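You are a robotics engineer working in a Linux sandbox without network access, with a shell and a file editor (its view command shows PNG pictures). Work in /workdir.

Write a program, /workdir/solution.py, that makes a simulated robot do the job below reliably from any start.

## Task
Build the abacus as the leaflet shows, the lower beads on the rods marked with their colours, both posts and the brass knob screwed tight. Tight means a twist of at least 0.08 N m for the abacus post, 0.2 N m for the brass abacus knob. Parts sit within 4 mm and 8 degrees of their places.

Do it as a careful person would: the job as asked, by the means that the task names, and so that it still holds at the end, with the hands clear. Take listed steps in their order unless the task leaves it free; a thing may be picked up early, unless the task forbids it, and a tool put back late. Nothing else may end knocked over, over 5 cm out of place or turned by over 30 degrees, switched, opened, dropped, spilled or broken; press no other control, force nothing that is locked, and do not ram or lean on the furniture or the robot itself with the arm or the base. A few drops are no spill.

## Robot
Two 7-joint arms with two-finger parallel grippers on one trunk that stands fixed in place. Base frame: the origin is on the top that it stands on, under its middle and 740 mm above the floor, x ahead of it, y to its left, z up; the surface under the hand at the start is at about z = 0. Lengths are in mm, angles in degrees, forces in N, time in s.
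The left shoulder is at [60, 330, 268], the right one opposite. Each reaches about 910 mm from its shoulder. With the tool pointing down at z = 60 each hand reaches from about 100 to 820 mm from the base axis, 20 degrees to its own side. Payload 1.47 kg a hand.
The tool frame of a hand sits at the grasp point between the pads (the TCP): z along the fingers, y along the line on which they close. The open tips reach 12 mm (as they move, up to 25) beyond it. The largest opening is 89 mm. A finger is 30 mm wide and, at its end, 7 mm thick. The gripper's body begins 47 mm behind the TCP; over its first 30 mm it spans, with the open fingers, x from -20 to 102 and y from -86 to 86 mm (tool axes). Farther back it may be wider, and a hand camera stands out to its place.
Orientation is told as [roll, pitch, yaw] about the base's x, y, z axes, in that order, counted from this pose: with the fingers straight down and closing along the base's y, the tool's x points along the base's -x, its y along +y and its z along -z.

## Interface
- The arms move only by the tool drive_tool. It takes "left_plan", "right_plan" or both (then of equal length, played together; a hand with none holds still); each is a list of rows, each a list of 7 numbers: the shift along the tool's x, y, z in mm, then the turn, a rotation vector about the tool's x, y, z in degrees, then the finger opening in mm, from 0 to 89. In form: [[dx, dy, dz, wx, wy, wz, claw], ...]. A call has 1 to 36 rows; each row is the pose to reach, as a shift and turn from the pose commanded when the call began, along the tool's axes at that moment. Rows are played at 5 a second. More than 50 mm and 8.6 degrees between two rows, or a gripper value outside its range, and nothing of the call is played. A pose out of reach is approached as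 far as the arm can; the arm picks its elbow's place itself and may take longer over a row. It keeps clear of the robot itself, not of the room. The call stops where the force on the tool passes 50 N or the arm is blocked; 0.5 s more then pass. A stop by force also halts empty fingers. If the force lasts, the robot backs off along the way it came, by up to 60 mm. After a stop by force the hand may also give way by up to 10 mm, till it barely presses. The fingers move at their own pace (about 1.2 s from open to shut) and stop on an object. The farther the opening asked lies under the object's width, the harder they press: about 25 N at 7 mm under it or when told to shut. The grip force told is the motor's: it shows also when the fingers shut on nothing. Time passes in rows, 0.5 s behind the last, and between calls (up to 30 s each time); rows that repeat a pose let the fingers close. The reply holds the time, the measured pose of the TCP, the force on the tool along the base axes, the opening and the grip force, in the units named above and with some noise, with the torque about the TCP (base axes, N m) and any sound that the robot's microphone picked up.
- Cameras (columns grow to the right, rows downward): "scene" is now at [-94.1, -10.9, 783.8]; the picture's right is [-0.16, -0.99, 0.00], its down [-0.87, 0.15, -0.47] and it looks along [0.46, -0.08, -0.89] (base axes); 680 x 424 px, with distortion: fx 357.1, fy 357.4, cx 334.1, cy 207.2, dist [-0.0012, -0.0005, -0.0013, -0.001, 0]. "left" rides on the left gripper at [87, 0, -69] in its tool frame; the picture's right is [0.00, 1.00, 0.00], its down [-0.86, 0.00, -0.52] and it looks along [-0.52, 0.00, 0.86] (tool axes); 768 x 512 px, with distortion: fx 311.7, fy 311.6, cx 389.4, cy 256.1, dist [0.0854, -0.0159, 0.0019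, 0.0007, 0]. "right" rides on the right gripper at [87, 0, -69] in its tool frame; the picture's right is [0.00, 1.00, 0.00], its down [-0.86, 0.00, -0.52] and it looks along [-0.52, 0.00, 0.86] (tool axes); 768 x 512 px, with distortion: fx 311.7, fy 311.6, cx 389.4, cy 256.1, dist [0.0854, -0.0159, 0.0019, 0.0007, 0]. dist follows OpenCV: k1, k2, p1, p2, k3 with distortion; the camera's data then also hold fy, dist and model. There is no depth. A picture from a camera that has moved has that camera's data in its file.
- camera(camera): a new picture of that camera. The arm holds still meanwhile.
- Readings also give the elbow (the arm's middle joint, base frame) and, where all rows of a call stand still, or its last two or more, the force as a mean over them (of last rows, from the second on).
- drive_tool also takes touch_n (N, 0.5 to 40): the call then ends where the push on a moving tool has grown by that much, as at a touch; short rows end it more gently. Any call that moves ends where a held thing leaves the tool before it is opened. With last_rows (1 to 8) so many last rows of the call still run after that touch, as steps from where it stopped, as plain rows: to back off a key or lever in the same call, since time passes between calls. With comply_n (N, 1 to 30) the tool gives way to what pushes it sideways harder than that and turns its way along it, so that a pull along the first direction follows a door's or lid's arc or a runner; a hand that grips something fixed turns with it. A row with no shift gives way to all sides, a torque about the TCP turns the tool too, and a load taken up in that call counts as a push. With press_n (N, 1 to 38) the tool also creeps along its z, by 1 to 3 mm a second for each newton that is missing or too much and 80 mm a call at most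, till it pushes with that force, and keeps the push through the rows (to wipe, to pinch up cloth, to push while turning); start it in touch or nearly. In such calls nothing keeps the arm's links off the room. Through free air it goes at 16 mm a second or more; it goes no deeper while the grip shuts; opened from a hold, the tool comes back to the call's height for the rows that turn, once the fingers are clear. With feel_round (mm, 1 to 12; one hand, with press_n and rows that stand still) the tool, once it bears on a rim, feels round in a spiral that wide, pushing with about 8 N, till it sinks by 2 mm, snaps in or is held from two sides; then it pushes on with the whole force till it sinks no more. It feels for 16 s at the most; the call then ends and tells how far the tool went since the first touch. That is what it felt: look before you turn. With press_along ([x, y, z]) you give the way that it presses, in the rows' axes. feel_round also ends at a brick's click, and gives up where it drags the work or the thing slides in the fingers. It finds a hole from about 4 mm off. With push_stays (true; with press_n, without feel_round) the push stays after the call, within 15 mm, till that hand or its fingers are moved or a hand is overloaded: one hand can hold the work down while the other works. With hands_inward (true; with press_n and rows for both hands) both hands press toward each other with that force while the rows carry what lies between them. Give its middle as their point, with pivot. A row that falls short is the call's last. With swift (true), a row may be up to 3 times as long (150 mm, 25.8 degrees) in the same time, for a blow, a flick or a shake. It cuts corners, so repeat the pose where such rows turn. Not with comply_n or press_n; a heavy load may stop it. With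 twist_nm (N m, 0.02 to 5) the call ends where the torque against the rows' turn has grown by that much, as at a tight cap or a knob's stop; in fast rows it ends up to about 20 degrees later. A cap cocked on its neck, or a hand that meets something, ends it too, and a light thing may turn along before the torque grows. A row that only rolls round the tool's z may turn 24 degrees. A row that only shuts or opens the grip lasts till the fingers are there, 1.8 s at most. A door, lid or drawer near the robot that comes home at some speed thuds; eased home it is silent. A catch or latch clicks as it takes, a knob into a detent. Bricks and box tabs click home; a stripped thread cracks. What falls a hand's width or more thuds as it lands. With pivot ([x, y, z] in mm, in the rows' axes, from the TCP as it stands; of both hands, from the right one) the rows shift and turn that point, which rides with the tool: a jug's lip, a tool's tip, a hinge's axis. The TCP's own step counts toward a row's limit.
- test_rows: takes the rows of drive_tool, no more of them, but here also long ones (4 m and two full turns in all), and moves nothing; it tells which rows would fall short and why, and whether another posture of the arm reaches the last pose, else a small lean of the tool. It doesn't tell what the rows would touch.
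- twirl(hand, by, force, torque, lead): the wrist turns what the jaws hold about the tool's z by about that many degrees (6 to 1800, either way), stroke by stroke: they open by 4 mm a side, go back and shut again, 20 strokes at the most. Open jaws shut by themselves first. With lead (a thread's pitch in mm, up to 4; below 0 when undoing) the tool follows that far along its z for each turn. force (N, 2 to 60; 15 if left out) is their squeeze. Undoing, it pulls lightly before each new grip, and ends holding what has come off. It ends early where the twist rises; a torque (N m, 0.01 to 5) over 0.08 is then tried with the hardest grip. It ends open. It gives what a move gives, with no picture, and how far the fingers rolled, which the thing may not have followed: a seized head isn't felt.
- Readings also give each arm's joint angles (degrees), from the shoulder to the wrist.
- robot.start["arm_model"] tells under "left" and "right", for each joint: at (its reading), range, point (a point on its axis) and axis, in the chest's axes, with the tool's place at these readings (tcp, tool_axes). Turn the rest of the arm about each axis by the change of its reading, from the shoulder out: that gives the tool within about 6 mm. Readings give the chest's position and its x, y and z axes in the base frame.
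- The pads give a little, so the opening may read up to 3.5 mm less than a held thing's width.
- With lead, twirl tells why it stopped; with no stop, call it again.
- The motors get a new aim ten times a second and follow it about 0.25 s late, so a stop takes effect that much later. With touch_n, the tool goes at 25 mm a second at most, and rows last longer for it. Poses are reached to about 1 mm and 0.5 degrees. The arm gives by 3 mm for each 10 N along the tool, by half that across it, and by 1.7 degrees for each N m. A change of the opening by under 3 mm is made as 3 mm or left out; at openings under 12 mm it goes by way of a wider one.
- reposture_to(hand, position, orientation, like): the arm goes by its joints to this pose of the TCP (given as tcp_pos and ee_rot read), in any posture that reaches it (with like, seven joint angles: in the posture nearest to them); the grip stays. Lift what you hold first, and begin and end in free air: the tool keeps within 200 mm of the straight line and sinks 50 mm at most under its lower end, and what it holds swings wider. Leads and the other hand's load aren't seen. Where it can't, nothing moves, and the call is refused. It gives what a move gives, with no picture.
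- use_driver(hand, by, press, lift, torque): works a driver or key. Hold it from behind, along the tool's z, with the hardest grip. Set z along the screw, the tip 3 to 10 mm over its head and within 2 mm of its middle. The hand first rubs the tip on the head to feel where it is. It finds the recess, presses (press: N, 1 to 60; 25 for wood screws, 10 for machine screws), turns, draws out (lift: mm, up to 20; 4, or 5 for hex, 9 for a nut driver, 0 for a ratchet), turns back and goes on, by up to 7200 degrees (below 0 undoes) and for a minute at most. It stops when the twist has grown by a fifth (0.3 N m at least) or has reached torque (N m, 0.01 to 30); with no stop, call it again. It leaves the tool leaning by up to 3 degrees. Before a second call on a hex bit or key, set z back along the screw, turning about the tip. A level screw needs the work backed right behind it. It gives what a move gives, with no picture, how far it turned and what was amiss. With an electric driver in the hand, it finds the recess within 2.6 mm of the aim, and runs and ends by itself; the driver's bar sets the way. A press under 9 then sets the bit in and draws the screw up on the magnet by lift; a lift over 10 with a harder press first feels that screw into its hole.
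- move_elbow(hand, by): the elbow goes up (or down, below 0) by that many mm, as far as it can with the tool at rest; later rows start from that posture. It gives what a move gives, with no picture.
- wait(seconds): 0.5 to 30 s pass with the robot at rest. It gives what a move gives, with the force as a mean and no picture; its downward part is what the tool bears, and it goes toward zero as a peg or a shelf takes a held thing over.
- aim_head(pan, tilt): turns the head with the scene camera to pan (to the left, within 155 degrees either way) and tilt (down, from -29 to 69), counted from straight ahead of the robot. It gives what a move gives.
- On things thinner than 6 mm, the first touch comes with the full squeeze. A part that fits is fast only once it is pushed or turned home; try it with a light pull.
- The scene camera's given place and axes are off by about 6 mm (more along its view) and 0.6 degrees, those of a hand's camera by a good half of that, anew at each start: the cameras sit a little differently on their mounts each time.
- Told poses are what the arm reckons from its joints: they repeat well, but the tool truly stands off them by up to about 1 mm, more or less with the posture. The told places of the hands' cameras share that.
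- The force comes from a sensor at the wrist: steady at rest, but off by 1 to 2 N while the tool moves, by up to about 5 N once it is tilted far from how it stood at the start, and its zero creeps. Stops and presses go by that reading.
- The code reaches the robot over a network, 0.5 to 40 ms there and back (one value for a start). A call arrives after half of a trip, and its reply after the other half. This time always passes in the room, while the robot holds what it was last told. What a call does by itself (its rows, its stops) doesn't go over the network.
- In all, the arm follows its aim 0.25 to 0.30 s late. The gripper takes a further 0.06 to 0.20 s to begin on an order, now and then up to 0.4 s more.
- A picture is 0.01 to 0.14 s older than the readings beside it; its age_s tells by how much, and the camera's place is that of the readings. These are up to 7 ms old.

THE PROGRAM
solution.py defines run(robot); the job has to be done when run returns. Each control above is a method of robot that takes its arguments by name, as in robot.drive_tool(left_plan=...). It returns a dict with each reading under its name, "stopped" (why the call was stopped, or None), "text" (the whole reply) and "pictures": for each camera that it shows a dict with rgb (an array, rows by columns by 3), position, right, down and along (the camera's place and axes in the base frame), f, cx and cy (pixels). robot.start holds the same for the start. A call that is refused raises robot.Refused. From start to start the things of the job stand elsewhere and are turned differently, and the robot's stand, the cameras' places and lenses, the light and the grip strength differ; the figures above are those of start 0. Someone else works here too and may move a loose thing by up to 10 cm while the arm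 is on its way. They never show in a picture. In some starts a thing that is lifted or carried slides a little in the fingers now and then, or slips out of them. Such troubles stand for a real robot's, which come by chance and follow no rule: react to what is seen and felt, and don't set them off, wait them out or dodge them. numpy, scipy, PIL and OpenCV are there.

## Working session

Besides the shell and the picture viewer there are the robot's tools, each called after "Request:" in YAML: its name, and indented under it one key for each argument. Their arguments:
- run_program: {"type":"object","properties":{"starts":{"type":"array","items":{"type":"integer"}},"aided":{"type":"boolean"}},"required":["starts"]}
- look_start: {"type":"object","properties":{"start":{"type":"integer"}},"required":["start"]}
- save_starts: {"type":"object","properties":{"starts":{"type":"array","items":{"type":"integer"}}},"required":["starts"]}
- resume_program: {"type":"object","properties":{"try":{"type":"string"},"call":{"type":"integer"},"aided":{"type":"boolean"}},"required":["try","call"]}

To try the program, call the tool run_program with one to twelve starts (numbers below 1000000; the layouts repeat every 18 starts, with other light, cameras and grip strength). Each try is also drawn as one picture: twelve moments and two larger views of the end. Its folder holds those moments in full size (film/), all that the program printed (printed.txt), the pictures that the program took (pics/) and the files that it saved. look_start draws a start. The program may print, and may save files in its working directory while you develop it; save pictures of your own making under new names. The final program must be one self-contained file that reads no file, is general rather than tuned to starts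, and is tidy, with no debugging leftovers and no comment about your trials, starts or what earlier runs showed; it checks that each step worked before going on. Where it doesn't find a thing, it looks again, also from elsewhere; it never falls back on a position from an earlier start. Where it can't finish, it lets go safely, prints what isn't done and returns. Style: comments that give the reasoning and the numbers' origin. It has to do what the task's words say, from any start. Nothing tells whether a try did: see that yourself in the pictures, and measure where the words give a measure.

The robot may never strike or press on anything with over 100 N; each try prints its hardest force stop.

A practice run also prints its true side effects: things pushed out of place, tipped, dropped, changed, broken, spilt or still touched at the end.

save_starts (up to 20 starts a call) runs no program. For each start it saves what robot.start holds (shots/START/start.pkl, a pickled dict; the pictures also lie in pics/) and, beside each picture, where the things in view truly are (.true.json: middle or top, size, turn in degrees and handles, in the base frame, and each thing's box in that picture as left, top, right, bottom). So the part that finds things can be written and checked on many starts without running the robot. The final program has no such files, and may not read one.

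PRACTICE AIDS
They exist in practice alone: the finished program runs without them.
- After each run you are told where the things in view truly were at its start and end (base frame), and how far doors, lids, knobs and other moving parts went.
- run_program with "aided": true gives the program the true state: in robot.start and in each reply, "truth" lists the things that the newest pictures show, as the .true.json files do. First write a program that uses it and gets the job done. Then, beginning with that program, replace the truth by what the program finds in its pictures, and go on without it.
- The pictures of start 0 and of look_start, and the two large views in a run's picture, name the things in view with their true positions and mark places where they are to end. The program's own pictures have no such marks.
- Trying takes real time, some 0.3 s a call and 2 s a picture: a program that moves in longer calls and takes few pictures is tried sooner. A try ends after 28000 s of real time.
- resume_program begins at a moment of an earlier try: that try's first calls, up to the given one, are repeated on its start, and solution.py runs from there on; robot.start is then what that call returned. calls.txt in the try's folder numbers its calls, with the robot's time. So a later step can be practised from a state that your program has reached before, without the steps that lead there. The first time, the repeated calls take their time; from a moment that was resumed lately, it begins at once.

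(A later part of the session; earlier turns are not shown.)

```bash
cd /workdir && cat src/b2_parts.py src/c2_bench.py
```

```text
# ------------------------------------------------------------------------------------- parts
# All sizes were measured in calibrated pictures.  A part's axes sit at the middle of its
# underside, x along its length.

def lathe(*profile, x=0.):
    """Vertices of a turned piece from (diameter, height) pairs."""
    return np.vstack([corners(drum(d, z, z, x))[:24] for d, z in profile])


def rings(*profile, x=0.):
    """Creases and rims as pieces without a tone, from (diameter, height) pairs."""
    return [(lathe(ring, x=x), None) for ring in profile]


class Shape(namedtuple('Shape', 'prisms silhouette lines tone stencil width hold')):
    """prisms: its bulk.  silhouette, lines: the pieces for a first and for a final fit.
    tone, stencil: what scan looks for.  width: what the fingers close on.
    hold: height of the TCP over its underside when it is gripped.
    """

    @property
    def long(self):
        return self.stencil[0] > self.stencil[1]

    def fit(self, pose, views, free, reach):
        """The silhouette draws the part in; shadow and gloss blur it, so rims and holes have the last word."""
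        caught = fit(self.silhouette, pose, views, free, reach)[0]
        starts = [caught, pose]
        if self.long and free[1] > 3:       # a bar's shadow can pass for one of its sides
            starts += [caught @ flat(0, y) for y in (-3, 3, -6, 6)] + [fit(self.lines, pose, views, free, reach)[0]]
        return best_fit(self.lines, starts, views, free, 3)


RODS, POST_HOLES = (-44, 0, 44), (-81, 81)
ROD_TIPS = (192, 206, 192)
PLATE_TOP, STRIP_TOP, BEAM_SEAT, RAIL_SEAT, KNOB_SEAT = 16, 32, 130, 180, 194
POST_SEAT = 21          # underside of a post's stud when it is screwed home
POST_IN_STAND = 9
BEAD_HEIGHT, KNOB_HEIGHT = 20, 17
LOW_HOLD = 26.5         # the finger tips then clear the table by 2 mm
COLOURS = ('green', 'yellow', 'blue', 'red')
BARS = ('beam', 'rail')


def bar(width, height, tone, holes):
    prism = block(190, width, 0, height)
    lines = [(corners(prism), None)] + [ring for x, d in holes for ring in rings((d, height), x=x)]
    return Shape([prism], [(corners(prism), tone)], lines, tone, (190, width, 0, [height - 4]), width, LOW_HOLD)


def bead(colour):
    silhouette = [(lathe((18, 0), (36, 6), (36, 14), (18, 20)), colour)]
    return Shape([drum(36, 0, 20)], silhouette, silhouette + rings((36, 14), (18, 20), (10.3, 20)),
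                 colour, (36, 36, 18, [10]), 36, LOW_HOLD)


KNOB_WALL = [(lathe((27.4, 4), (27.4, 16)), 'yellow')]
POST_SHAFT = [(lathe((16, 11), (16, 109)), 'dim'), (lathe((10, 109), (10, 159)), 'dim')]
POST_LINES = POST_SHAFT + rings((16, 109)) + [(lathe((5.6, 159), (5.6, 164), (2, 170)), None)]   # seen in the fingers
SHAPES = {colour: bead(colour) for colour in COLOURS}
SHAPES['beam'] = bar(26, 12, 'white', [(x, 7) for x in RODS] + [(x, 11) for x in POST_HOLES])
SHAPES['rail'] = bar(30, 14, 'dark', [(x, 7) for x in RODS + POST_HOLES])
SHAPES['knob'] = Shape([drum(28, 0, 16)], KNOB_WALL, KNOB_WALL + rings((27.4, 16)),
                       'yellow', (27, 27, 13.5, [10]), 27.5, LOW_HOLD)
SHAPES['post'] = Shape([drum(6, 0, 11), drum(16, 11, 109), drum(10, 109, 170)], POST_SHAFT, POST_SHAFT,
                       'dark', (16, 16, 8, range(25, 165, 18)), 10, 159)
# A post that has slipped from the fingers comes to lie on its shaft; here x points to its tip.
FALLEN = Pose([-85, 0, 8], rot(y=90))
FALLEN_LINES = [(FALLEN(vertices), None)
                for vertices, _ in [*POST_SHAFT, POST_LINES[-1], (lathe((6, 0), (6, 11)), None)]]
SHAPES['fallen'] = Shape([block(170, 16, 0, 16)], [(vertices, 'dark') for vertices, _ in FALLEN_LINES[:2]],
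                         FALLEN_LINES, 'dark', (156, 14, 0, [8]), 16, LOW_HOLD)


class Tumble(namedtuple('Tumble', 'shape turns free margin')):
    """How a part may lie after a fall.  turns: about its middle, to start a fit from.  free: as for fit.
    margin: with that freedom even a flat part finds a fit that is better by so much.
    """

    def settle(self, pose, height, view, radii):
        """Fits a pose that is about right, with its lowest point at this height."""
        for radius in radii:
            eye = pose.inv()(view.pose.p) - self.shape.stencil[3][0] * UP
            lines = self.shape.lines if abs(eye[2]) > .35 * norm(eye) else self.shape.silhouette    # no rim shows
            pose, support = fit_resting(lines, pose, height, view, self.free, radius)
        return pose, support - .07 * (height > 0)       # from afar the height hardly shows

    def fits(self, pose, view, reach):
        """Poses and their support, from a flat pose at about the right place."""
        middle = Pose(self.shape.stencil[3][0] * UP)
        for turn, height in itertools.product(self.turns, (0, PERCH)):
            start = pose @ middle @ Pose(R=turn) @ middle.inv()
            start = fit_resting(self.shape.silhouette, start, height, view, [*self.free[:3], 0, 0, 0], reach)[0]
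            yield self.settle(start, height, view, (reach / 2 + 2, 3, 3))

    def refit(self, pose, view, reach):
        """The same from an earlier reading.  That one stands unless this view clearly shows otherwise."""
        lowest = pose(np.vstack([piece for piece, _ in self.shape.silhouette]))[:, 2].min()
        pose, support = self.settle(pose, PERCH * (lowest > PERCH / 2), view, (reach / 2 + 2, 3))
        return pose, support + .13


PERCH = 17      # a part may lie on other parts, which are 12 to 20 high
LEANING = [rot()] + [rot(z=yaw) @ rot(y=tilt) for yaw in range(0, 360, 45) for tilt in (35, 65, 90)]
PITCHED = [rot(y=tilt) for tilt in (0, -7, 7, -14, 14)]
ON_EDGE = [rot(x=90), rot(x=-90)]
KNOB_BODY = [(lathe((17.7, 0), (27.4, 6), (27.4, 16), (2, 18)), 'yellow')]
TUMBLES = {kind: Tumble(SHAPES[kind], LEANING, [6, 6, .5, 15, 15, 15], .2) for kind in COLOURS}
TUMBLES.update({kind: Tumble(SHAPES[kind], turns, [8, 8, .5, 0, 3, 6], .12)
                for kind, turns in (('fallen', PITCHED), ('beam', PITCHED + ON_EDGE), ('rail', PITCHED + ON_EDGE))})
TUMBLES['knob'] = Tumble(SHAPES['knob']._replace(silhouette=KNOB_BODY, lines=KNOB_BODY),
                         [rot(z=yaw) @ rot(y=90) for yaw in range(0, 360, 30)], [6, 6, .5, 0, 0, 15], .13)

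LABELS = [block(34.4, 20.4, 16.2, 16.2, x, -29) for x in RODS]
PLATE_PIECES = [(corners(block(219, 89, 0, 14.3, corner=12)), 'black')] + [(corners(x), 'bright') for x in LABELS]
# Rods and holes are faint, so they only refine a fit; the rods reach up close to the camera.
ROD_PIECES = ([(lathe((6.1, STRIP_TOP), (6.1, 185.5), (1.5, 192), x=x), None) for x in RODS[::2]]
              + [(lathe((6, STRIP_TOP), (6, 204), (4, 206)), None)]
              + [(lathe((7.1, STRIP_TOP), x=x), None) for x in POST_HOLES])
BASE_PRISMS = ([block(220, 90, 0, PLATE_TOP, corner=12), block(190, 30, PLATE_TOP, STRIP_TOP)]
               + [drum(6, STRIP_TOP, tip, x) for x, tip in zip(RODS, ROD_TIPS)])

TABLE_HALF = np.array([440., 650.])
# The leaflet is an A3 sheet that leans back by 30 degrees from its lower edge.
LEAFLET = (Pose([74, 0, 129], rot(y=30)), np.array([.5, 210, 148.5]), 0.)
ON_TABLE = [8, 8, 0, 0, 0, 6]       # a part that lies flat may only shift and turn

# ------------------------------------------------------------------------- what stands where

class Part:
    def __init__(self, kind, pose, error=1., evidence=0.):
        self.kind, self.shape, self.pose = kind, SHAPES[kind], pose
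        self.error, self.evidence = error, evidence
        self.votes = Counter({kind: evidence / error})      # what the views took it for; sharp ones count more

    @property
    def upright(self):
        """Its pose in the axes in which it is mounted."""
        return self.pose @ FALLEN if self.kind == 'fallen' else self.pose

    @property
    def attitude(self):
        """What decides its grips: its kind, unless it has come to rest otherwise than flat."""
        if self.shape.long:
            return self.kind if self.pose.tilt < 45 else 'on edge'
        return self.kind if self.pose.tilt < 12 else 'askew' if self.pose.tilt < 170 else 'upturned'

    @property
    def level(self):
        """The axes in which it is gripped.  A round part that leans does so about their y."""
        if self.shape.long and self.attitude == self.kind:
            return self.pose
        x, y, z = self.pose(10 * UP)
        yaws = {'askew': np.degrees(np.arctan2(*self.pose.R[1::-1, 2])), 'on edge': self.pose.yaw}
        return flat(x, y, yaws.get(self.attitude, 0), max(z - 10, 0))

    def distance(self, other):
        return norm((self.level.p - other.level.p)[:2])

    def is_like(self, other):
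        """Whether one could be taken for the other: gloss turns the black rail as white as the beam."""
        return self.shape.tone == other.shape.tone or {self.kind, other.kind} == set(BARS)


def find_sheet(views, sheet, tone, xs, ys, band):
    """The place of a large flat rectangle, by the tone just inside and just outside its rim."""
    own, half, _ = sheet
    a = np.arange(0, 2 * np.pi, .1)
    way = np.zeros((len(a), 3))
    way[:, half > 1] = np.clip(1.5 * np.stack([np.cos(a), np.sin(a)], 1), -1, 1)
    grid = np.stack(np.meshgrid(xs, ys, [0.]), -1).reshape(-1, 1, 3)
    score = 0
    for view in views:
        inner, outer = (view.project(grid + own(way * (half + k * band))) for k in (-1, 1))
        contrast = view.sample(view.tones[tone], inner) - view.sample(view.tones[tone], outer)
        score = score + (contrast * view.sample(view.free, inner) * view.sample(view.free, outer)).mean(1)
    if score.max() < .15 * len(views):
        return None
    return fit([(corners(sheet), tone)], Pose(grid[score.argmax(), 0]), views, [20, 20, 0, 0, 0, 2], 8)[0]


class Bench:
    """The room and the parts, as last seen."""

    def __init__(self, shoulders):
        self.shoulders = shoulders
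        self.table = NEAR_TABLE
        self.leaflet = self.base = self.stand = None
        self.loose = []         # parts on the table or in the stand
        self.built = []         # (kind, pose in the base's axes) of what is mounted
        self.mirages = []       # parts that a closer look did not bear out
        self.lost = set()       # kinds of which a part may have fallen

    def find_room(self, views):
        """Finds the table's top and the leaflet; returns whether both were seen."""
        top = find_sheet(views, block(*2 * TABLE_HALF, 0, 0), 'top',
                         np.arange(100, 520, 12), np.arange(-400, 400, 12), 25)
        if top is not None:
            self.table = top, TABLE_HALF
        leaflet = find_sheet(views, LEAFLET, 'white', np.arange(300, 800, 8), np.arange(-500, 500, 8), 12)
        self.leaflet = leaflet or self.leaflet
        return top is not None and leaflet is not None

    def trunk(self, margin):
        solids = Solids().add(Pose(), MAST, margin)
        for shoulder in self.shoulders:
            solids.add(flat(*shoulder[:2]), COLUMN, margin)
        return solids

    def furniture(self, margin):
        solids = Solids()
        if self.leaflet is not None:
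            own, half, _ = LEAFLET      # thickened backward, to take in its rear flap
            solids.add(self.leaflet, [(own @ Pose([50, 0, 0]), half + [50, 0, 0], 0.)], margin + 6)
        if self.stand is not None:
            solids.add(self.stand, [block(112, 42, 0, 20)], margin / 3)
        return solids

    def walls(self):
        """The panelling stands close behind the table; at the sides there is a gap of about 100."""
        if self.table is NEAR_TABLE:
            return Solids()
        pose, (x, y) = self.table
        return Solids().add(pose, [block(400, 4000, -50, 2000, x=x + 200)]
                            + [block(4000, 400, -50, 2000, y=side * (y + 285)) for side in (-1, 1)], 10)

    def abacus(self, margin):
        solids = Solids()
        if self.base is not None:
            solids.add(self.base, BASE_PRISMS, margin)
            for kind, seat in self.built:
                solids.add(self.base @ seat, SHAPES[kind].prisms, margin)
        return solids

    def obstacles(self, but=None, wide=0.):
        """All that the arm must clear in the room; wide adds to the margins of what is tall."""
        solids = Solids(self.furniture(8 + wide).items + self.walls().items + self.abacus(3 + wide).items)
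        for part in self.loose:
            if part is not but:
                solids.add(part.pose, part.shape.prisms, 1 + min(part.error, 4) + wide * (part.kind == 'post'))
        return solids

    def extent(self):
        return self.table[0].p[:2], self.table[1]

    def on_table(self, point, inset=0.):
        pose, half = self.table
        return (np.abs(pose.inv()(point)[..., :2]) < half - inset).all(-1)

    def fit_base(self, view, pose, reach):
        """The base's pose from one view, starting nearby, and how well that view bears it out."""
        view = view.behind((kind, pose @ seat) for kind, seat in self.built)
        caught, support, _ = fit(PLATE_PIECES, pose, [view], ON_TABLE, reach)
        bars = [[(seat(piece), None) for piece, _ in SHAPES[kind].lines] for kind, seat in self.built if kind in BARS]
        pose, whole = best_fit(sum(bars, PLATE_PIECES + ROD_PIECES), (caught, pose), [view], ON_TABLE, 3)
        if self.base is None:       # only the labels tell its ends apart
            return pose, (support + fit(PLATE_PIECES[1:], pose, [view], np.zeros(6), 2)[1]) / 2
        if bars:                    # the upper one hides much of the rest, so it counts for half
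            support = max(support, (whole + fit(bars[-1], pose, [view], np.zeros(6), 2)[1]) / 2)
        return pose, max(support, whole)

    def find_base(self, view):
        """Follows the base in a view, or searches the table for it; returns whether it was seen."""
        best = self.fit_base(view, self.base, 9) if self.base else (None, 0.)
        enough = best[1] + .1       # a new place must fit clearly better than the old one
        if best[1] < .8:            # even if it was pushed along its length, much of its outline still fits
            for _, pose in scan(view, 'black', (220, 90, 12, [12]), *self.extent(), 6, range(0, 180, 9), .2)[:3]:
                if self.on_table(pose.p) and self.trunk(0).distance(pose.p[None])[0] > 30:
                    for shift, turn in itertools.product((0, -9, 9), (0, 180)):
                        start = pose @ flat(shift, 0, turn)
                        if best[1] < .8 and (self.base is None or self.base.near(start, 200, 90)):
                            found = self.fit_base(view, start, 9)
                            best = found if found[1] > max(best[1], enough) else best
        # A coarse view that only confirms the base leaves its finer measurement alone.
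        if best[1] > .45 and not (self.base and view.error > 1 and self.base.near(best[0], view.error + 3, 4)):
            self.base = best[0]
        return best[1] > .45

    def label_colours(self, views):
        """Which colour is marked before each rod."""
        spots = np.stack(np.meshgrid(np.linspace(-15, 15, 7), np.linspace(-8, 8, 5), [0.]), -1).reshape(-1, 3)

        def shown(label, colour):
            return sum(v.sample(v.tones[colour], v.project((self.base @ label[0])(spots))[None]).mean() for v in views)
        return max(itertools.permutations(COLOURS[:3]), key=lambda order: sum(map(shown, LABELS, order)))

    def can_lie(self, kind, pose):
        """No part lies within the base, and where a long one is raised off the table, something lies under it."""
        props = Solids(self.abacus(0).items + self.furniture(0).items)
        if props.distance(pose([SHAPES[kind].stencil[3][0] * UP]))[0] < 6:
            return False
        for part in self.loose:
            if part.kind != kind:
                props.add(part.pose, part.shape.prisms, 0)
        underside = pose(np.outer(np.linspace(-90, 90, 37), [1, 0, 0]))
        return (not SHAPES[kind].long or pose.tilt > 45
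                or props.distance(underside[underside[:, 2] > 8]).min(initial=99) < 10)

    def fit_part(self, view, kind, start, scale):
        """A loose part's pose and support.  scale: mm per pixel."""
        shape, reach = SHAPES[kind], max(3, (14 if kind == 'post' else 7) / scale)
        if start.tilt > 1:
            return TUMBLES[kind].refit(start, view, reach)
        start = start.moved(POST_IN_STAND * UP * (kind == 'post'))
        pose, support = shape.fit(start, [view], ON_TABLE[:5] + [6 * shape.long], reach)
        if kind == 'post' or ('post' if kind == 'fallen' else kind) not in self.lost:
            return pose, support
        if kind == 'knob' and view.shows_hole(pose(KNOB_HEIGHT * UP)):
            return pose @ Pose(KNOB_HEIGHT * UP, rot(y=180)), support
        fits = [(askew, better) for askew, better in TUMBLES[kind].fits(start, view, reach)
                if better > max(.65, support + TUMBLES[kind].margin) and self.can_lie(kind, askew)]
        return max(fits, key=lambda pair: pair[1], default=(pose, support))

    def detect(self, view, kinds, centre, span, target=None):
        """The loose parts in a view, from a coarse scan that an outline fit then has to bear out."""
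        screens = Solids(self.trunk(0).items + self.furniture(0).items + self.abacus(2).items[:2]
                         + self.abacus(2).items[len(BASE_PRISMS):])
        plate = Solids(self.abacus(12).items[:1])       # no part's middle comes so near to it on the table
        found = []
        for kind in kinds:
            shape, fell = SHAPES[kind], kind in self.lost - {'post'}
            long = shape.long
            starts = scan(view, shape.tone, shape.stencil, centre, span, 4.5 if long else 3,
                          range(0, 180, 6) if long else (0,), .3)[:10]
            if target is not None and target.kind == kind:      # gloss may hide it from the scan
                shifts = (0, -6, 6) if kind == 'post' else (0,)
                height = PLATE_TOP * (fell and plate.distance(target.level.p[None])[0] < 0)
                starts += [(.75, flat(*target.level.p[:2] + shift, target.pose.yaw, height))
                           for shift in itertools.product(shifts, shifts)]
            if kind == 'fallen':        # the scan does not tell its ends apart
                starts = [(.7, pose @ flat(shift, 0, turn)) for score, pose in starts if score > .6
                          for shift in (0, -8, 8, -20, 20, -35, 35) for turn in (0, 180)]
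            if target is not None and target.kind == kind and 1 < target.pose.tilt < 170:
                scores = [score for score, pose in starts if norm(pose.p - target.level.p) < 30]
                starts.append((max(scores, default=.7), target.pose))
            for score, pose in starts:
                middle = pose.p + np.mean(shape.stencil[3]) * UP
                way = middle - view.pose.p
                steep = -way[2] / norm(way)
                if steep < .33 or not self.on_table(pose.p, 30 if long else 10):
                    continue
                # What has fallen may lie on the base's plate, nearer to the camera.
                on_plate = fell and plate.distance(middle[None])[0] < 0
                rise = on_plate * (PLATE_TOP - pose.p[2]) * way / way[2]
                if screens.hide(view.pose.p, middle + rise):
                    continue
                scale = norm(way) / view.focal[0]
                pose, support = self.fit_part(view, kind, pose.moved(rise), scale)
                if fell and screens.distance(pose([[0, 0, shape.stencil[3][0]]]))[0] < 4:
                    continue
                # Any long dark edge fits a lying post, and a label half fits a bead, so these need more support.
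                doubtful = kind == 'fallen' and not (target and target.pose.near(pose, 8, 4))
                enough = 1.5 if on_plate else 1.35 if kind in BARS else 1.15
                if support > (.68 if doubtful else .5) and support + score > enough:
                    support -= TUMBLES[kind].margin if long and pose.tilt > 1 else 0    # flat fits from other starts
                    found.append(Part(kind, pose, view.error + scale / steep, support + score - 1))
        # One thing can pass for several of its tone; the best supported reading explains the others.
        parts = []
        for part in sorted(found, key=lambda part: -part.evidence):
            rivals = Solids()
            for other in parts:
                if other.is_like(part):
                    rivals.add(other.pose, other.shape.prisms, 1)
            middle = part.pose.p + np.mean(part.shape.stencil[3]) * UP
            if not rivals.hide(view.pose.p, middle) and rivals.distance(part.pose.p[None])[0] > 5:
                parts.append(part)
        return parts

    def observe(self, view, kinds, around=None, target=None):
        """Brings the loose parts up to date from a view; returns those that it shows."""
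        shown = []
        for part in self.detect(view, kinds, *(self.extent() if around is None else (around[:2], (190, 190))), target):
            old = min((x for x in self.loose if x not in shown and x.is_like(part)),
                      key=part.distance, default=None)
            apart = part.distance(old) if old else np.inf
            if old is None or apart > 14 + part.error + old.error:
                if sum(x.is_like(part) and x.distance(part) < 30 for x in self.mirages) < 2:
                    self.loose.append(part)
                    shown.append(part)
                continue
            old.votes += part.votes
            sharper = part.error < 1.3 * old.error or apart > 2 * (part.error + old.error)
            if max(old.votes, key=old.votes.get) == part.kind and (sharper or part.kind != old.kind):
                old.kind, old.shape, old.pose, old.error = part.kind, part.shape, part.pose, part.error
            old.evidence += part.evidence
            shown.append(old)
        # A part is gone where its place shows bare table.
        for part in [x for x in self.loose if x not in shown and view.error < 6]:
            spots = np.array([(x, y, z) for x in (-5, 0, 5) for y in (-5, 0, 5) for z in part.shape.stencil[3]])
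            bare = view.free * view.tones['top'] * (view.cover < 0)
            if view.sample(bare, view.project(part.pose(spots))[None]).mean() > .75:
                self.loose.remove(part)
        for a, b in itertools.combinations([x.pose.p for x in self.loose if x.kind == 'post' and x.evidence > .5], 2):
            if abs(norm(a - b) - 60) < 8:       # the stand's holes are 60 apart
                self.stand = flat(*(a + b)[:2] / 2, np.degrees(np.arctan2(*(a - b)[1::-1])))
        return shown
```

```bash
cd /workdir && sed -n 1,330p src/e_job.py
```

```text
# --------------------------------------------------------------------------------------- job

class Unfinished(Exception):
    """Something that the job needs is not to be found or not to be done."""


# Heights of a part's underside over the table while it goes on.  meet: it may first touch.
# home: below this it is on.  bottom: the tool goes no further.  Beads and the beam are let go
# where the palm is still 10 above the brass rod; they slide the rest of the way.
# play: how far off the part still finds its way on.
Fitting = namedtuple('Fitting', 'meet home bottom play')
FITTINGS = dict.fromkeys(COLOURS, Fitting(206, 176, 144, 2.))
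FITTINGS['beam'] = Fitting(206, 165, 144, .5)                   # shoulders at 194 and 179 can catch it
FITTINGS['rail'] = Fitting(206, RAIL_SEAT + 7, RAIL_SEAT - 5, .5)   # it may have slid by a few mm in the fingers
FITTINGS['post'] = Fitting(STRIP_TOP, STRIP_TOP - 3.3, POST_SEAT, 1.)       # a thread starts about 5.5 below the rim
FITTINGS['knob'] = Fitting(206, 203.3, KNOB_SEAT, 1.)

# turn: degrees from a thread's start to its seat.  twists: what the last strokes try for, in N m.
# They lie above the task's figures by more than the sensor's noise of 0.02, and fall where the pads slip.
Thread = namedtuple('Thread', 'turn twists')
THREADS = {'post': Thread(1450, (.14, .14, .13, .12, .11)), 'knob': Thread(2150, (.29, .29, .27, .25, .23))}
# So far below the grip on a post's neck, the tips reach 6 down its shaft and the palm clears the rods.
SHAFT_DEPTH = 33.5

# Shifts to try in a part's axes, in units of its play.  Its place is less certain along the pads (x).
SEARCH = np.array(sorted(((1.6 * x + .8 * abs(y), 1.4 * y) for x in range(-3, 4) for y in (-1, 0, 1)),
                         key=lambda shift: np.hypot(shift[0], 1.8 * shift[1]))[:15])

SWIVELS = (0, -30, 30, -60, 60)
ABOVE_RODS = 228
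FINGER_ROOM = 7         # between an open finger and the part that it goes down beside
CLOSE_LOOK = 60         # the last look at a part is from this far before the grip

# Grips as the tool's yaw, its tilt, its shift along the pads and how far it sinks.  From a ready one the part
# can be mounted.  An awkward one, for a part close to something tall, only serves to bring it to a better place.
ALL_ROUND, EITHER_WAY = range(0, 360, 15), (0, 180)
LEANS = [(0, 0), (-15, 0), (-26, 0), (-32, -6), (-32, -11), (20, 0), (35, 0), (50, 0), (50, 5), (65, 0),
         (65, 6), (-26, -17, 3), (-20, -19, 2)]     # these three reach a bead that lies against the mounted ones
READY = dict.fromkeys(SHAPES, [(yaw, 0, 0) for yaw in ALL_ROUND])
AWKWARD = dict.fromkeys(SHAPES, [(yaw, *lean) for yaw in ALL_ROUND for lean in LEANS])
READY.update(dict.fromkeys(BARS, [(yaw, 0, 0) for yaw in EITHER_WAY]))
AWKWARD.update(dict.fromkeys(BARS, list(itertools.product(EITHER_WAY, (0, -26, 35, 50), (0, -40, 40, -75, 75)))))
AWKWARD['post'] = READY['post']
READY['fallen'] = [(0, 50, 0)]      # once the post is upright, the tool leans by the other 40 degrees
AWKWARD['fallen'] = list(itertools.product(EITHER_WAY, (0, -15, -26, 20, 35, 50), (0, -25, 25, -50, 50, -65, 65)))
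READY['askew'] = READY['upturned'] = READY['on edge'] = []
AWKWARD['askew'] = [(yaw + off, *lean) for yaw in EITHER_WAY for off in range(-45, 46, 15) for lean in LEANS]
AWKWARD['on edge'] = [(yaw, 0, shift) for yaw in EITHER_WAY for shift in (0, -40, 40)]
AWKWARD['upturned'] = [(yaw, tilt, 0) for yaw in ALL_ROUND for tilt in (50, 65)]


def grip_pose(kind, yaw=0, tilt=0, shift=0, sink=0):
    """The tool in a part's axes.  A tilted finger dips with one corner, so it takes the part there."""
    a = np.radians(tilt)
    depth = 8 / (np.cos(a) + abs(np.sin(a)))
    contact = [-np.sign(tilt) * (15 - depth), 0, 24.5 - depth]
    R = DOWN @ rot(y=tilt)
    return flat(0, 0, yaw) @ Pose([shift, 0, SHAPES[kind].hold - 16.5 - sink] - R @ contact, R)


def ready_held(kind):
    """A part as it sits in a ready grip."""
    return Part(kind, grip_pose(kind, *READY[kind][0]).inv())


def tipping(part, grip):
    """How a part that lay askew is set down: with the tool leaning so that it drops flat when let go.

    Returns the tilt that is left to it, and the table below it in the tool's axes.  A knob that
    lay upside down only gets as far as its side, and is taken again.
    """
    def tilt(tool):
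        angle = (tool @ grip.inv() @ part.pose).tilt
        return max(angle if part.kind == 'knob' else min(angle, 180 - angle), 25)       # a bead's ends are alike
    leans = [rot(x=40)] if part.shape.long else [rot(y=lean) for lean in (20, -26, 35, 50, 58)]
    tool = min((Pose(R=DOWN @ lean) for lean in leans), key=tilt)
    x, y, z = (tool @ grip.inv() @ part.pose)(10 * UP)
    return tilt(tool), tool.inv() @ flat(x, y, z=z - 19)        # no rim is 19 from its middle


def cheapest(ways):
    return min(ways, key=lambda way: way.cost, default=None)


class Job:
    def __init__(self, robot):
        self.rig = Rig(robot)
        self.bench, self.hands = self.rig.bench, self.rig.hands
        self.todo = None        # (kind, seat in the base's axes) of what is still to be mounted
        self.refused = []       # grips on the present part that came to nothing

    # ---- looking

    def observe(self, view, around=None, target=None):
        kinds = {kind for kind, _ in self.todo}
        # From one view a standing post can pass for a lying one, so those in the stand are used up first.
        standing = any(part.kind == 'post' and part.evidence > 1 for part in self.bench.loose)
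        if 'post' in kinds & self.bench.lost and not standing:
            kinds.add('fallen')
        self.bench.loose = [part for part in self.bench.loose if part.kind in kinds]
        return self.bench.observe(view, sorted(kinds), around, target)

    def head_views(self, pans=(20, -20)):
        for hand in self.hands:
            hand.travel(LOOKOUT)
        for pan in pans:
            self.rig.call('aim_head', pan=pan, tilt=62)
            yield self.rig.picture()

    def hand_views(self):
        """From high up, all round each arm; then from further out and from between the arms."""
        for posture in (LOOKOUT, [0, 15, 0, 65, 0, 100, 0], [50, 0, 0, 90, 0, 90, 0]):
            for hand in self.hands:
                hand.other.travel(PARK)
                inward = -np.sign(hand.chain.shoulder[1]) * hand.chain.axes[0, 2]
                for roll in (-120, 0, 120):
                    with contextlib.suppress(Setback):
                        hand.travel(np.r_[inward * posture[0], posture[1:6], roll])
                        yield self.rig.picture(hand)

    def search(self, found):
        """Looks from ever more places until a view satisfies found; returns whether one did."""
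        return any(map(found, itertools.chain(self.head_views(), self.hand_views())))

    def look_for_base(self):
        if not self.search(self.bench.find_base):
            raise Unfinished('the base is not to be found')

    def look_for_part(self, kind, builders):
        """Grips that were given up on get another chance; so do parts, where no other is found."""
        self.refused = self.refused[-2:]
        for part in self.bench.loose:
            part.votes.clear()
        for _ in range(2):
            if self.search(lambda view: self.observe(view) and self.best_grip(builders)[0]):
                return
            self.bench.mirages = []
            self.bench.lost.add(kind)
        raise Unfinished(f'no {kind} part is to be found within reach')

    def calibrate(self, hand):
        """Finds the camera's true place on the tool; returns the views.

        While the hand points at the base and rolls, the mount's error turns with it and the base
        does not.  A hand that does not reach over the base leans towards it.
        """
        way = self.bench.base.p - hand.chain.shoulder
        facing = rot(z=np.degrees(np.arctan2(way[1], way[0])))
        q, reached = hand.chain.solve([backed(Pose(self.bench.base.p, facing @ rot(y=-lean) @ rot(x=180)), distance)
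                                       for lean, distance in ((0, 290), (15, 290), (30, 300), (45, 340), (50, 450))])
        if not reached.any():
            return []
        hand.other.travel(PARK)
        views = []
        for roll in (-135, -45, 45, 135):
            hand.travel(np.r_[q[reached][0, :6], roll])
            views.append(self.rig.picture(hand))
        if not any(map(self.bench.find_base, views)):
            raise Setback('the base is not under the hand')
        base, mount = self.bench.base, hand.mount
        for pieces, reach in ((PLATE_PIECES, 10), (PLATE_PIECES + ROD_PIECES, 5), (PLATE_PIECES + ROD_PIECES, 3)):
            base, support, step = fit(pieces, base, views, [5, 5, 0, 0, 0, 3], reach, [4, 4, 8, .5, .5, .3])
            mount = mount.nudged(step)
            for view in views:
                view.pose, view.error = view.pose.nudged(step), .5
        alone = [fit(pieces, base, [view], ON_TABLE, 3) for view in views]
        if support < .5 or not all(base.near(pose, 1, 1) and share > .3 for pose, share, _ in alone):
            raise Setback('the views of the base disagree')
        self.bench.base, hand.mount, hand.error = base, mount, .5
        return views

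    def survey(self):
        """Finds the room, the base and the parts, and lists the leaflet's steps."""
        views = list(self.head_views())
        if not self.bench.find_room(views):
            self.bench.find_room(list(self.head_views((40, 0, -40))))
        close = []
        for hand in self.hands:
            for _ in range(3):
                if not any(map(self.bench.find_base, views if not close else close[-1:])):
                    self.look_for_base()
                try:
                    close += self.calibrate(hand)
                    break
                except Setback:
                    views, close = list(self.head_views()), []
        if not close:
            raise Unfinished('no hand gets a good look at the base')
        self.todo = [('post', flat(x, 0, z=POST_SEAT)) for x in POST_HOLES]
        for colour, x in zip(self.bench.label_colours(close), RODS):
            self.todo += [(colour, flat(x, 0, z=STRIP_TOP + k * BEAD_HEIGHT)) for k in range(4)]
        self.todo += [('beam', flat(0, 0, z=BEAM_SEAT))] + [('red', flat(x, 0, z=BEAM_SEAT + 12)) for x in RODS]
        self.todo += [('rail', flat(0, 0, z=RAIL_SEAT)), ('knob', flat(0, 0, z=KNOB_SEAT))]
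        for view in views + close:
            self.observe(view)

    # ---- fetching

    def grips(self, hand, part, choices, swivels):
        """The ways to grip a part.  Its sight from the camera must be free for the last look."""
        goals, costs = [], []
        for yaw, tilt, shift, *sink in choices[part.attitude]:
            goal = part.level @ grip_pose(part.kind, yaw, tilt, shift, *sink)
            if not any(goal.near(x, 4, 5) for x in self.refused):
                goals.append(goal)
                costs.append(abs(tilt) / 2 + abs(shift) * 36 / part.shape.stencil[0] + 8 * sum(sink)
                             + 30 * sum(goal.near(x, 30, 25) for x in self.refused)
                             + 90 * abs(goal.R[:, 1] @ part.pose.R[:, 2])       # closing would twist it
                             + (tipping(part, goal)[0] if part.attitude != part.kind else 0))
        if not goals:
            return []
        room = self.bench.obstacles(but=part)
        ways = hand.approaches(goals, costs, hand_balls(part.shape.width + 2 * FINGER_ROOM), room, swivels=swivels)
        screens = Solids(self.bench.trunk(8).items + self.bench.abacus(8).items + self.bench.furniture(0).items)
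        seen = part.level((part.shape.hold - 12) * UP)
        return [way._replace(cost=way.cost + 25 * sum(screens.hide(backed(way.goal, back)(MOUNT.p), seen)
                                                      for back in (CLOSE_LOOK, way.length)))
                for way in sorted(ways, key=lambda way: way.cost)[:16]]

    def best_grip(self, builders):
        """The part and the way to grip it: ready in a hand that can mount it, else anyhow.

        builders: for each kind of part that would do, the hands that can mount it.
        """
        for choices, swivels in ((READY, [0]), (READY, SWIVELS), (AWKWARD, SWIVELS)):
            found = [(way.cost + 12 / (.3 + part.evidence), part, way)
                     for part in self.bench.loose if part.kind in builders
                     for hand in (builders[part.kind] if choices is READY else self.hands)
                     for way in self.grips(hand, part, choices, swivels)]
            if found:
                return min(found, key=lambda x: x[0])[1:]
        return None, None

    def pick(self, kind, builders):
        """Goes to a part, looks from high and from close by, grips and lifts it; returns the hand."""
        shown = []
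        for _ in range(14):
            part, way = self.best_grip(builders)
            if part is None:
                self.look_for_part(kind, builders)
                shown = []
                continue
            hand, high, low = way.hand, backed(way.goal, way.length), backed(way.goal, CLOSE_LOOK)
            if part in shown and hand.pose.near(low, 20, 20):
                if self.grasp(part, way):
                    return hand
                continue
            hand.other.travel(PARK)
            hand.set_claw(part.shape.width + 2 * FINGER_ROOM)
            on_its_way = part in shown and any(hand.pose.near(x, 70, 50) for x in (high, low))
            try:    # from high up a post shows only its end
                hand.go(low if on_its_way or part.kind == 'post' else high, way.q, part)
            except Setback as setback:
                print('Trying another grip:', setback)
                self.refused.append(way.goal)
                continue
            hand.exit = high
            shown = self.observe(self.rig.picture(hand), part.level.p, part)
            if part not in shown:
                self.refused.append(way.goal)
                self.bench.mirages.append(part)
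                self.bench.loose = [x for x in self.bench.loose if x is not part]
        raise Setback(f'no grip on a {kind} part')

    def sight(self, part, way):
        """Seen end-on, a post is placed well only across the line of sight: looks from two sides."""
        hand, low = way.hand, backed(way.goal, CLOSE_LOOK)
        views = [self.rig.picture(hand)]
        aside = hand.first_clear([low @ flat(0, 0, roll) for roll in (90, -90, 60, -60, 30, -30)], hand.q, part)
        if aside is not None:
            hand.line(aside)
            views.append(self.rig.picture(hand))
            hand.line(low)
        before, part.pose = part.pose, part.shape.fit(part.pose, views, [3, 3, 0, 0, 0, 0], 8)[0]
        return way._replace(goal=way.goal.moved(part.pose.p - before.p))

    def grasp(self, part, way):
        if part.kind == 'post':
            way = self.sight(part, way)
        hand = way.hand
        path = backed(way.goal, 45), way.goal
        self.refused.append(way.goal)       # should this fail, another grip is to be tried
        if 'fall short: row' in self.rig.robot.test_rows(**hand.plan(hand.rows(path, 45)))['text']:
            return False
        hand.feel(*path, step=5)
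        if not hand.pose.near(way.goal, 3, 3):
            raise Setback('the fingers met something on their way down')
        miss = hand.pose.inv()(way.goal.p) * [1, 0, 1]      # closing centres the part along y
        held = way.goal.inv() @ part.level
        if part.attitude != part.kind:
            held = tipping(part, way.goal)[1]
        elif part.kind != 'fallen':     # but for this one, a part's y may be taken to lie on the closing line
            held = held @ flat(0, 0, (held.inv() @ flat(0, 0, 90)).yaw - 90)
        hand.set_claw(0)
        hand.held = Part(part.kind, Pose(miss) @ held)
        hand.origin = part.pose
        self.bench.loose.remove(part)
        if not hand.holds():
            raise Setback(f'the fingers missed the {part.kind} part')
        self.refused.pop()
        hand.leave()
        return True

    def free_spots(self, hand, builders):
        """Near and roomy places on the table, in easy reach (310 to 570) of this hand and of a building one."""
        spots = np.stack(np.meshgrid(np.arange(100, 700, 40.), np.arange(-600, 600, 40.), [0.]), -1).reshape(-1, 3)
        spare = np.minimum(self.bench.obstacles().distance(spots + 10 * UP), self.bench.trunk(110).distance(spots))
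        reach = np.array([np.abs(norm((spots - x.chain.shoulder)[:, :2]) - 440) for x in (hand, *builders)])
        strain = np.maximum(np.maximum(reach[0], reach[1:].min(0)) - 130, 0) + np.maximum(75 - spare, 0)
        costs = norm(spots - hand.pose.p) / 4 + 3 * strain + 1e4 * ~self.bench.on_table(spots, 110)
        return spots[np.argsort(costs)[np.r_[:8, 8:72:4]]]      # a leaning tool may need one further off

    def put_down(self, hand, builders):
        """Sets the held part where a building hand has a ready grip on it; a post goes back into the stand."""
        part, opened = hand.held, hand_balls(hand.held.shape.width + 10)
        bulk = np.vstack([opened, hand.load()[:0 if part.kind == 'post' else None]])
        # Where the fingers reach below the part, it has to drop by that much.
        drop = .5 - min((part.pose.inv().carry(opened) @ [0, 0, 1, -1.2]).min(), 0)
        for _ in range(4):
            room = self.bench.obstacles()
            spots = [hand.origin.p] if part.kind == 'post' else self.free_spots(hand, builders)
            rests = [Pose(spot + drop * UP, rot(z=yaw)) for spot in spots for yaw in range(0, 360, 30)]
            regrips = [rest @ ready_held(part.kind).pose.inv() for rest in rests]
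            fingers = hand_balls(part.shape.width + 2 * FINGER_ROOM)
            ranks = np.arange(len(rests)) // 12
            ready = [way.goal for x in builders for way in x.approaches(regrips, ranks, fingers, room)]
            costs = ranks + [40 * (regrip not in ready) for regrip in regrips]
            goals = [rest @ part.pose.inv() for rest in rests]
            way = cheapest(hand.approaches(goals, costs, bulk, room, 120, swivels=SWIVELS))
```

```bash
cd /workdir && sed -n 330,660p src/e_job.py
```

```text
            way = cheapest(hand.approaches(goals, costs, bulk, room, 120, swivels=SWIVELS))
            if way is None:
                break
            high = backed(way.goal, way.length)
            hand.go(high, way.q)
            hand.exit = high
            self.observe(hand.past_load(self.rig.picture(hand), 10), way.goal.p)
            if hand.clearance(way.q, bulk, self.bench.obstacles())[0] > 0:
                hand.line(backed(way.goal, 30))
                hand.feel(way.goal, step=3)
                rest = hand.pose @ part.pose
                if rest.p[2] > spots[0][2] + drop + 8:
                    raise Setback(f'the {part.kind} part meets something where it is to be put down')
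                self.bench.loose.append(Part(part.kind, flat(*rest.p[:2], rest.yaw, spots[0][2]), 3, 2))
                return self.let_go(hand)
        raise Setback(f'no room to put the {part.kind} part down')

    @staticmethod
    def let_go(hand):
        hand.set_claw(hand.held.shape.width + 9)
        hand.held = None
        hand.leave()

    # ---- mounting

    def placing(self, hand, kind, seat, held):
        """The best way down to a seat, for a part that has this pose in the tool's axes."""
        # Fingers close across the row, clear of the neighbours.  Screwed parts stand higher, and
        # are seen best from before the row.  The camera should be on the side of the labels.
        bottom, screwed = FITTINGS[kind].bottom + 6, kind in THREADS
        yaws = np.add.outer([0, 180], [0] if kind in BARS else [-34, -17, 0, 17, 34]).ravel() + 90 * screwed
        goals = [self.bench.base @ flat(seat.p[0], 0, yaw, bottom) @ held.inv() for yaw in yaws]
        length = max(30 * int(np.ceil((ABOVE_RODS - bottom) / 30)), 30)
        ways = hand.approaches(goals, -6 * np.sin(np.radians(yaws)), hand_balls(SHAPES[kind].width + 9),
                               self.bench.obstacles(), min(length, 120), length)
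        return cheapest(way for way in ways if not screwed or hand.roll(way.q) < 30)    # room for the first turn

    @staticmethod
    def find_in_hand(hand, view):
        """Sees how the part sits in the fingers.  Where the view is poor, the grip stands as it was planned."""
        part = hand.held
        post = part.kind == 'post'      # the fingers hide most of it
        lines, free = POST_LINES if post else part.shape.lines, [3, .3 if post else 1, 3, 0, 1, 0]
        # Along the line of sight a post's outline tells less than the grip does.
        planned = {'post': [.4, .3, .7, 0, .05, 0], 'fallen': [3, .3, .1, 0, .05, 0]}.get(part.kind, free)
        pose, support = part.shape.fit(hand.pose @ part.pose, [view], planned, 14)
        if support < .4:
            pose = hand.pose @ part.pose
        # Between flat pads it can only have slid along them or swung about the closing line.
        slips = [Pose([x, 0, z]) for x, z in itertools.product(np.linspace(-7.5, 7.5, 7), repeat=2)]
        slips += [Pose(R=rot(y=angle)) for angle in (-8, -4, 4, 8)]

        # That moves it up or down in the picture, so the edges that run across count most.
        def rating(pose):
            return (fit(lines, pose, [view], np.zeros(6), 2)[1] + view.level_support(lines, pose)) / 2
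        slipped = max((fit(lines, hand.pose @ slip @ part.pose, [view], free, 5)[0] for slip in slips), key=rating)
        if not slipped.near(pose, 1.5, 1.5) and rating(slipped) > max(.35, rating(pose) + .13):
            pose = slipped
        part.pose = hand.pose.inv() @ pose

    def measure(self, hand, confirmed):
        """Looks at the held part and at the base; returns whether the base kept its place.

        confirmed: other views have just found the base, so this one need not.
        """
        view, before = self.rig.picture(hand), self.bench.base
        if not hand.holds():
            raise Setback(f'the {hand.held.kind} part has left the fingers')
        self.find_in_hand(hand, view)
        if not (self.bench.find_base(hand.past_load(view)) or confirmed):
            self.look_for_base()
            return False
        return before.near(self.bench.base, 10, 8)

    def aim(self, hand, kind, seat):
        """Brings the held part over its seat and measures; returns its yaw in the base's axes."""
        for attempt in range(4):
            way = self.placing(hand, kind, seat, hand.held.upright)
            if way is None:
                raise Setback(f'no way down to the seat of the {kind} part')
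            yaw = (self.bench.base.inv() @ way.goal @ hand.held.upright).yaw
            stations = [backed(way.goal, way.length)]
            if kind == 'post':          # once more from lower down, where it still shows against the table
                stations.append(backed(way.goal, 105))
            elif kind in BARS:          # it hides the base from the camera unless held aside
                across = self.bench.base.R[:, 1] * (-1) ** attempt
                aside = [stations[0].moved(across * y) for y in (-130, 130, -100, 100, -70, 70)]
                stations = [hand.first_clear(aside, way.q) or stations[0]]
            for station in stations:
                hand.go(station, way.q)
                hand.exit = stations[0]
                if not self.measure(hand, confirmed=attempt > 1):
                    break
            else:
                return yaw
        raise Setback('the base keeps moving')

    @staticmethod
    def ease_down(hand, unloaded):
        """Frees a bar that has caught on a shoulder of a rod or a post; returns whether it is on.

        It has 1 of play above the shoulder and .5 below.  It steps the way that it is pushed, or else feels round.
        """
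        fitting = FITTINGS[hand.held.kind]
        for angle in range(0, 1400, 140):
            push = (hand.reading('force') - unloaded) * [1, 1, 0]
            hand.line(hand.order.moved(2.5 * UP))
            hand.line(hand.order.moved(.8 * (push / norm(push) if norm(push) > .3 else rot(z=angle)[0])))
            hand.feel(hand.order.moved((fitting.bottom - hand.underside()) * UP), step=2.5)
            if hand.underside() < fitting.home:
                return True
        return False

    def feel_height(self, hand, seat, yaw):
        """Pictures tell a post's height in the fingers only to 3 mm, so it is felt, on the strip beside the hole."""
        hand.line(self.bench.base @ flat(1.1 * seat.p[0], 0, yaw, STRIP_TOP + 12) @ hand.held.upright.inv())
        if not (hand.feel(hand.order.moved(-22 * UP), step=2.5) and hand.holds()):
            raise Setback('the post does not meet the base')
        # Where the camera has seen the stud, that lies on the line of sight.
        way = hand.held.upright.p - hand.mount.p if hand.held.kind == 'fallen' else UP
        hand.held.pose = hand.held.pose.moved((STRIP_TOP - hand.underside()) * way / (hand.pose.R @ way)[2])
        hand.line(hand.order.moved(10 * UP))

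    def insert(self, hand, kind, seat, yaw):
        """Lowers the part until it is on.  What meets a rim is tried a little aside."""
        meet, home, bottom, play = FITTINGS[kind]
        if kind == 'post':
            self.feel_height(hand, seat, yaw)
        held = hand.held.upright
        if kind in BARS:        # it comes from aside, level over the rods
            hand.line(self.bench.base @ flat(seat.p[0], 0, yaw, ABOVE_RODS + 4) @ held.inv())
        for shift in play * SEARCH[:5 if kind in COLOURS else None]:
            aim = self.bench.base @ flat(seat.p[0], 0, yaw) @ flat(*shift)
            hand.line(aim.moved((meet + 10) * UP) @ held.inv())
            unloaded = hand.reading('force')
            for height in (meet + 4, bottom):       # the wrist's slight tilt, as measured, is made up for
                if hand.feel(Pose(aim(height * UP) - hand.pose.R @ held.p, hand.order.R),
                             step=4 if kind in COLOURS + ('beam',) else 2.5, touch=10 if kind in COLOURS else 5):
                    break
            if not hand.holds():
                raise Setback(f'the {kind} part has left the fingers')
            if hand.underside() < home:
                return
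            if kind in BARS and hand.underside() < meet - 6 and self.ease_down(hand, unloaded):
                return
            hand.line(hand.order.moved(2.5 * UP))
            if kind in THREADS and hand.reading('force')[2] < unloaded[2] - 2:      # its thread has taken hold
                return hand.line(hand.order.moved(-2.5 * UP))
            hand.line(hand.order.moved((meet + 10 - hand.underside()) * UP))
        raise Setback(f'the {kind} part does not go on')

    def straddle(self, hand, kind, seat, roll):
        """Rolls the open fingers round a started part and centres them on its axis."""
        hand.roll_to(roll)
        axis = flat(*self.bench.base(seat.p)[:2], hand.pose.yaw + 180, seat.p[2] + 2)
        hand.line(axis @ grip_pose(kind))

    def clinch(self, hand, kind, seat):
        """The last strokes; returns whether one of them met the full twist.

        The pads would slip on a post's neck, so the tips take its shaft: from across the row,
        with the camera turned away from the rods as far as the wrist allows.
        """
        depth, roll = 0, 0
        if kind == 'post':
            outward = self.bench.base.yaw + 180 * (seat.p[0] < 0)
            depth, roll = SHAFT_DEPTH, (hand.roll(hand.q) + hand.pose.yaw - outward + 180) % 360 - 180
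            roll, hand.claw = np.clip(roll, -145, 145), 25
        self.straddle(hand, kind, seat, roll)
        above, tight = hand.order, False
        if not (depth and hand.feel(backed(above, -depth), step=3)):
            for twist in THREADS[kind].twists:
                hand.roll_to(roll - 15)
                tight = hand.wrench(30, twist)
                if tight:
                    break
        hand.line(Pose(above.p, hand.order.R))
        return tight

    def tighten(self, hand, kind, seat):
        """Runs the thread (pitch 1) down with a light grip.  A stop that comes too early is not forced."""
        turned, turn = 120, THREADS[kind].turn
        for _ in range(turn // 220 + 6):
            self.straddle(hand, kind, seat, -110)       # nearer to the wrist's stops the elbow would swing aside
            stuck = hand.twirl(by=220, torque=.06, lead=1)
            turned += self.rig.readings['fingers rolled']
            if turned > turn * (.7 if stuck else 1.15) and self.clinch(hand, kind, seat):
                return hand.leave()
        raise Setback(f'the {kind} does not get tight')

    def unscrew(self, hand, kind, seat):
        """Takes a started part off its seat again, and holds it."""
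        with contextlib.suppress(Setback):
            hand.line(backed(hand.pose, max(seat.p[2] + SHAPES[kind].hold - hand.pose.p[2], 0)))
            for _ in range(THREADS[kind].turn // 220 + 6):
                self.straddle(hand, kind, seat, 110)
                if 'come off' in hand.twirl(by=-220, force=60, lead=-1):
                    hand.claw, hand.held = 0, ready_held(kind)
                    return
        raise Unfinished(f'the {kind} neither gets tight nor comes off')

    def screw(self, hand, kind, seat):
        """Starts the thread about the part's own axis, as it sits in the fingers, and turns it tight."""
        sideways = hand.held.kind == 'fallen'       # the hand then has room for a short turn only
        axis = Pose(self.bench.base(seat.p))
        try:
            hand.line(*[axis @ flat(0, 0, -angle, -angle / 240) @ axis.inv() @ hand.order
                        for angle in range(15, 31 if sideways else 121, 15)])
        except Setback as setback:      # the strokes that follow show whether the thread has taken
            print('The first turn was cut short:', setback)
        hand.set_claw(hand.held.shape.width + 8)
        hand.held = None
        if sideways:
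            hand.leave()
            way = self.placing(hand, kind, seat, ready_held(kind).pose)
            hand.go(backed(way.goal, way.length), way.q)
            hand.exit = hand.order
            hand.line(backed(way.goal, 45))
            hand.feel(way.goal, step=5)
        try:
            self.tighten(hand, kind, seat)
        except Setback:
            self.unscrew(hand, kind, seat)
            raise

    def is_seated(self, hand, kind, seat):
        """Whether the part's outline is seen on its seat, better than a bead's height above or below."""
        before = self.bench.base
        for shift in ((0, 0, 0), (-40, 40, -30), (-40, -40, -30), (50, -50, 0)):
            station = hand.first_clear([hand.pose @ Pose(shift)], hand.q)
            if station:
                hand.go(station, hand.q)
            view = self.rig.picture(hand)
            self.bench.find_base(view.behind([(kind, before @ seat)]))
            # The base may have been nudged; or the part hides so much of it that it is misjudged.
            after, self.bench.base = self.bench.base, before
            for base in (before, after):
                there, *beside = (fit(SHAPES[kind].lines, base @ seat.moved(rise * UP), [view],
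                                      [.7, .7, 1, 0, 0, .3], 3)[1] for rise in (0, BEAD_HEIGHT, -BEAD_HEIGHT))
                if there > max(.45, max(beside) + .08):
                    self.bench.base = base
                    return True
        return False

    def fetch(self, kind, seat, afresh):
        """Gets a part ready into a hand that can mount it, if need be by way of the table."""
        able = [hand for hand in self.hands if hand.error < 1 and self.placing(hand, kind, seat, ready_held(kind).pose)]
        if not able:
            raise Unfinished(f'no hand reaches the seat of the {kind} part')
        builders = {kind: able}
        if kind == 'post':
            builders['fallen'] = [x for x in able if self.placing(x, kind, seat, ready_held('fallen').upright)] or able
        hand = next((hand for hand in self.hands if hand.held), None)
        if hand and afresh:
            self.put_down(hand, builders[hand.held.kind])
        for _ in range(3):
            if not (hand and hand.held):
                hand = self.pick(kind, builders)
            held = hand.held
            slid = 25 if kind == 'post' else 12     # so far off a ready grip it can still be mounted
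            if hand in builders[held.kind] and held.pose.near(ready_held(held.kind).pose, slid, 12):
                return hand
            self.put_down(hand, builders[held.kind])
        raise Setback(f'no ready grip on the {kind} part')

    def mount(self, kind, seat, afresh):
        hand = self.fetch(kind, seat, afresh)
        self.insert(hand, kind, seat, self.aim(hand, kind, seat))
        if kind in THREADS:
            return self.screw(hand, kind, seat)
        self.let_go(hand)
        if not self.is_seated(hand, kind, seat):
            raise Setback(f'the {kind} part is not on its seat')

    def recover(self):
        """After a setback: backs out, opens empty fingers and looks at what lies below."""
        for hand in self.hands:
            busy = hand.held or hand.exit
            if hand.held and not hand.holds():
                self.bench.lost.add(self.todo[0][0])
                hand.set_claw(hand.held.shape.width + 9)
                hand.held = None
            hand.leave()
            if busy and not hand.held:
                self.observe(self.rig.picture(hand))

    def build(self):
        self.survey()
        while self.todo:
            for attempt in range(9):
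                try:
                    self.recover()
                    self.mount(*self.todo[0], afresh=attempt % 3 == 2)
                    break
                except Setback as setback:
                    print('Trying again:', setback)
                    if attempt:
                        self.bench.lost.add(self.todo[0][0])
            else:
                raise Unfinished(f'the {self.todo[0][0]} part defies every attempt')
            self.bench.built.append(self.todo.pop(0))
            self.refused, self.bench.mirages = [], []

    def withdraw(self):
        with contextlib.suppress(Setback):
            for hand in self.hands:
                if hand.holds():
                    self.put_down(hand, [hand])
        for hand in self.hands:
            with contextlib.suppress(Setback):
                hand.travel(PARK)


def run(robot):
    job = Job(robot)
    try:
        job.build()
        print('The abacus is built.')
    except (Unfinished, Setback) as reason:
        left = 'everything' if job.todo is None else ', '.join(kind for kind, _ in job.todo)
        print(f'Stopped: {reason}. Not mounted: {left}.')
    job.withdraw()
```

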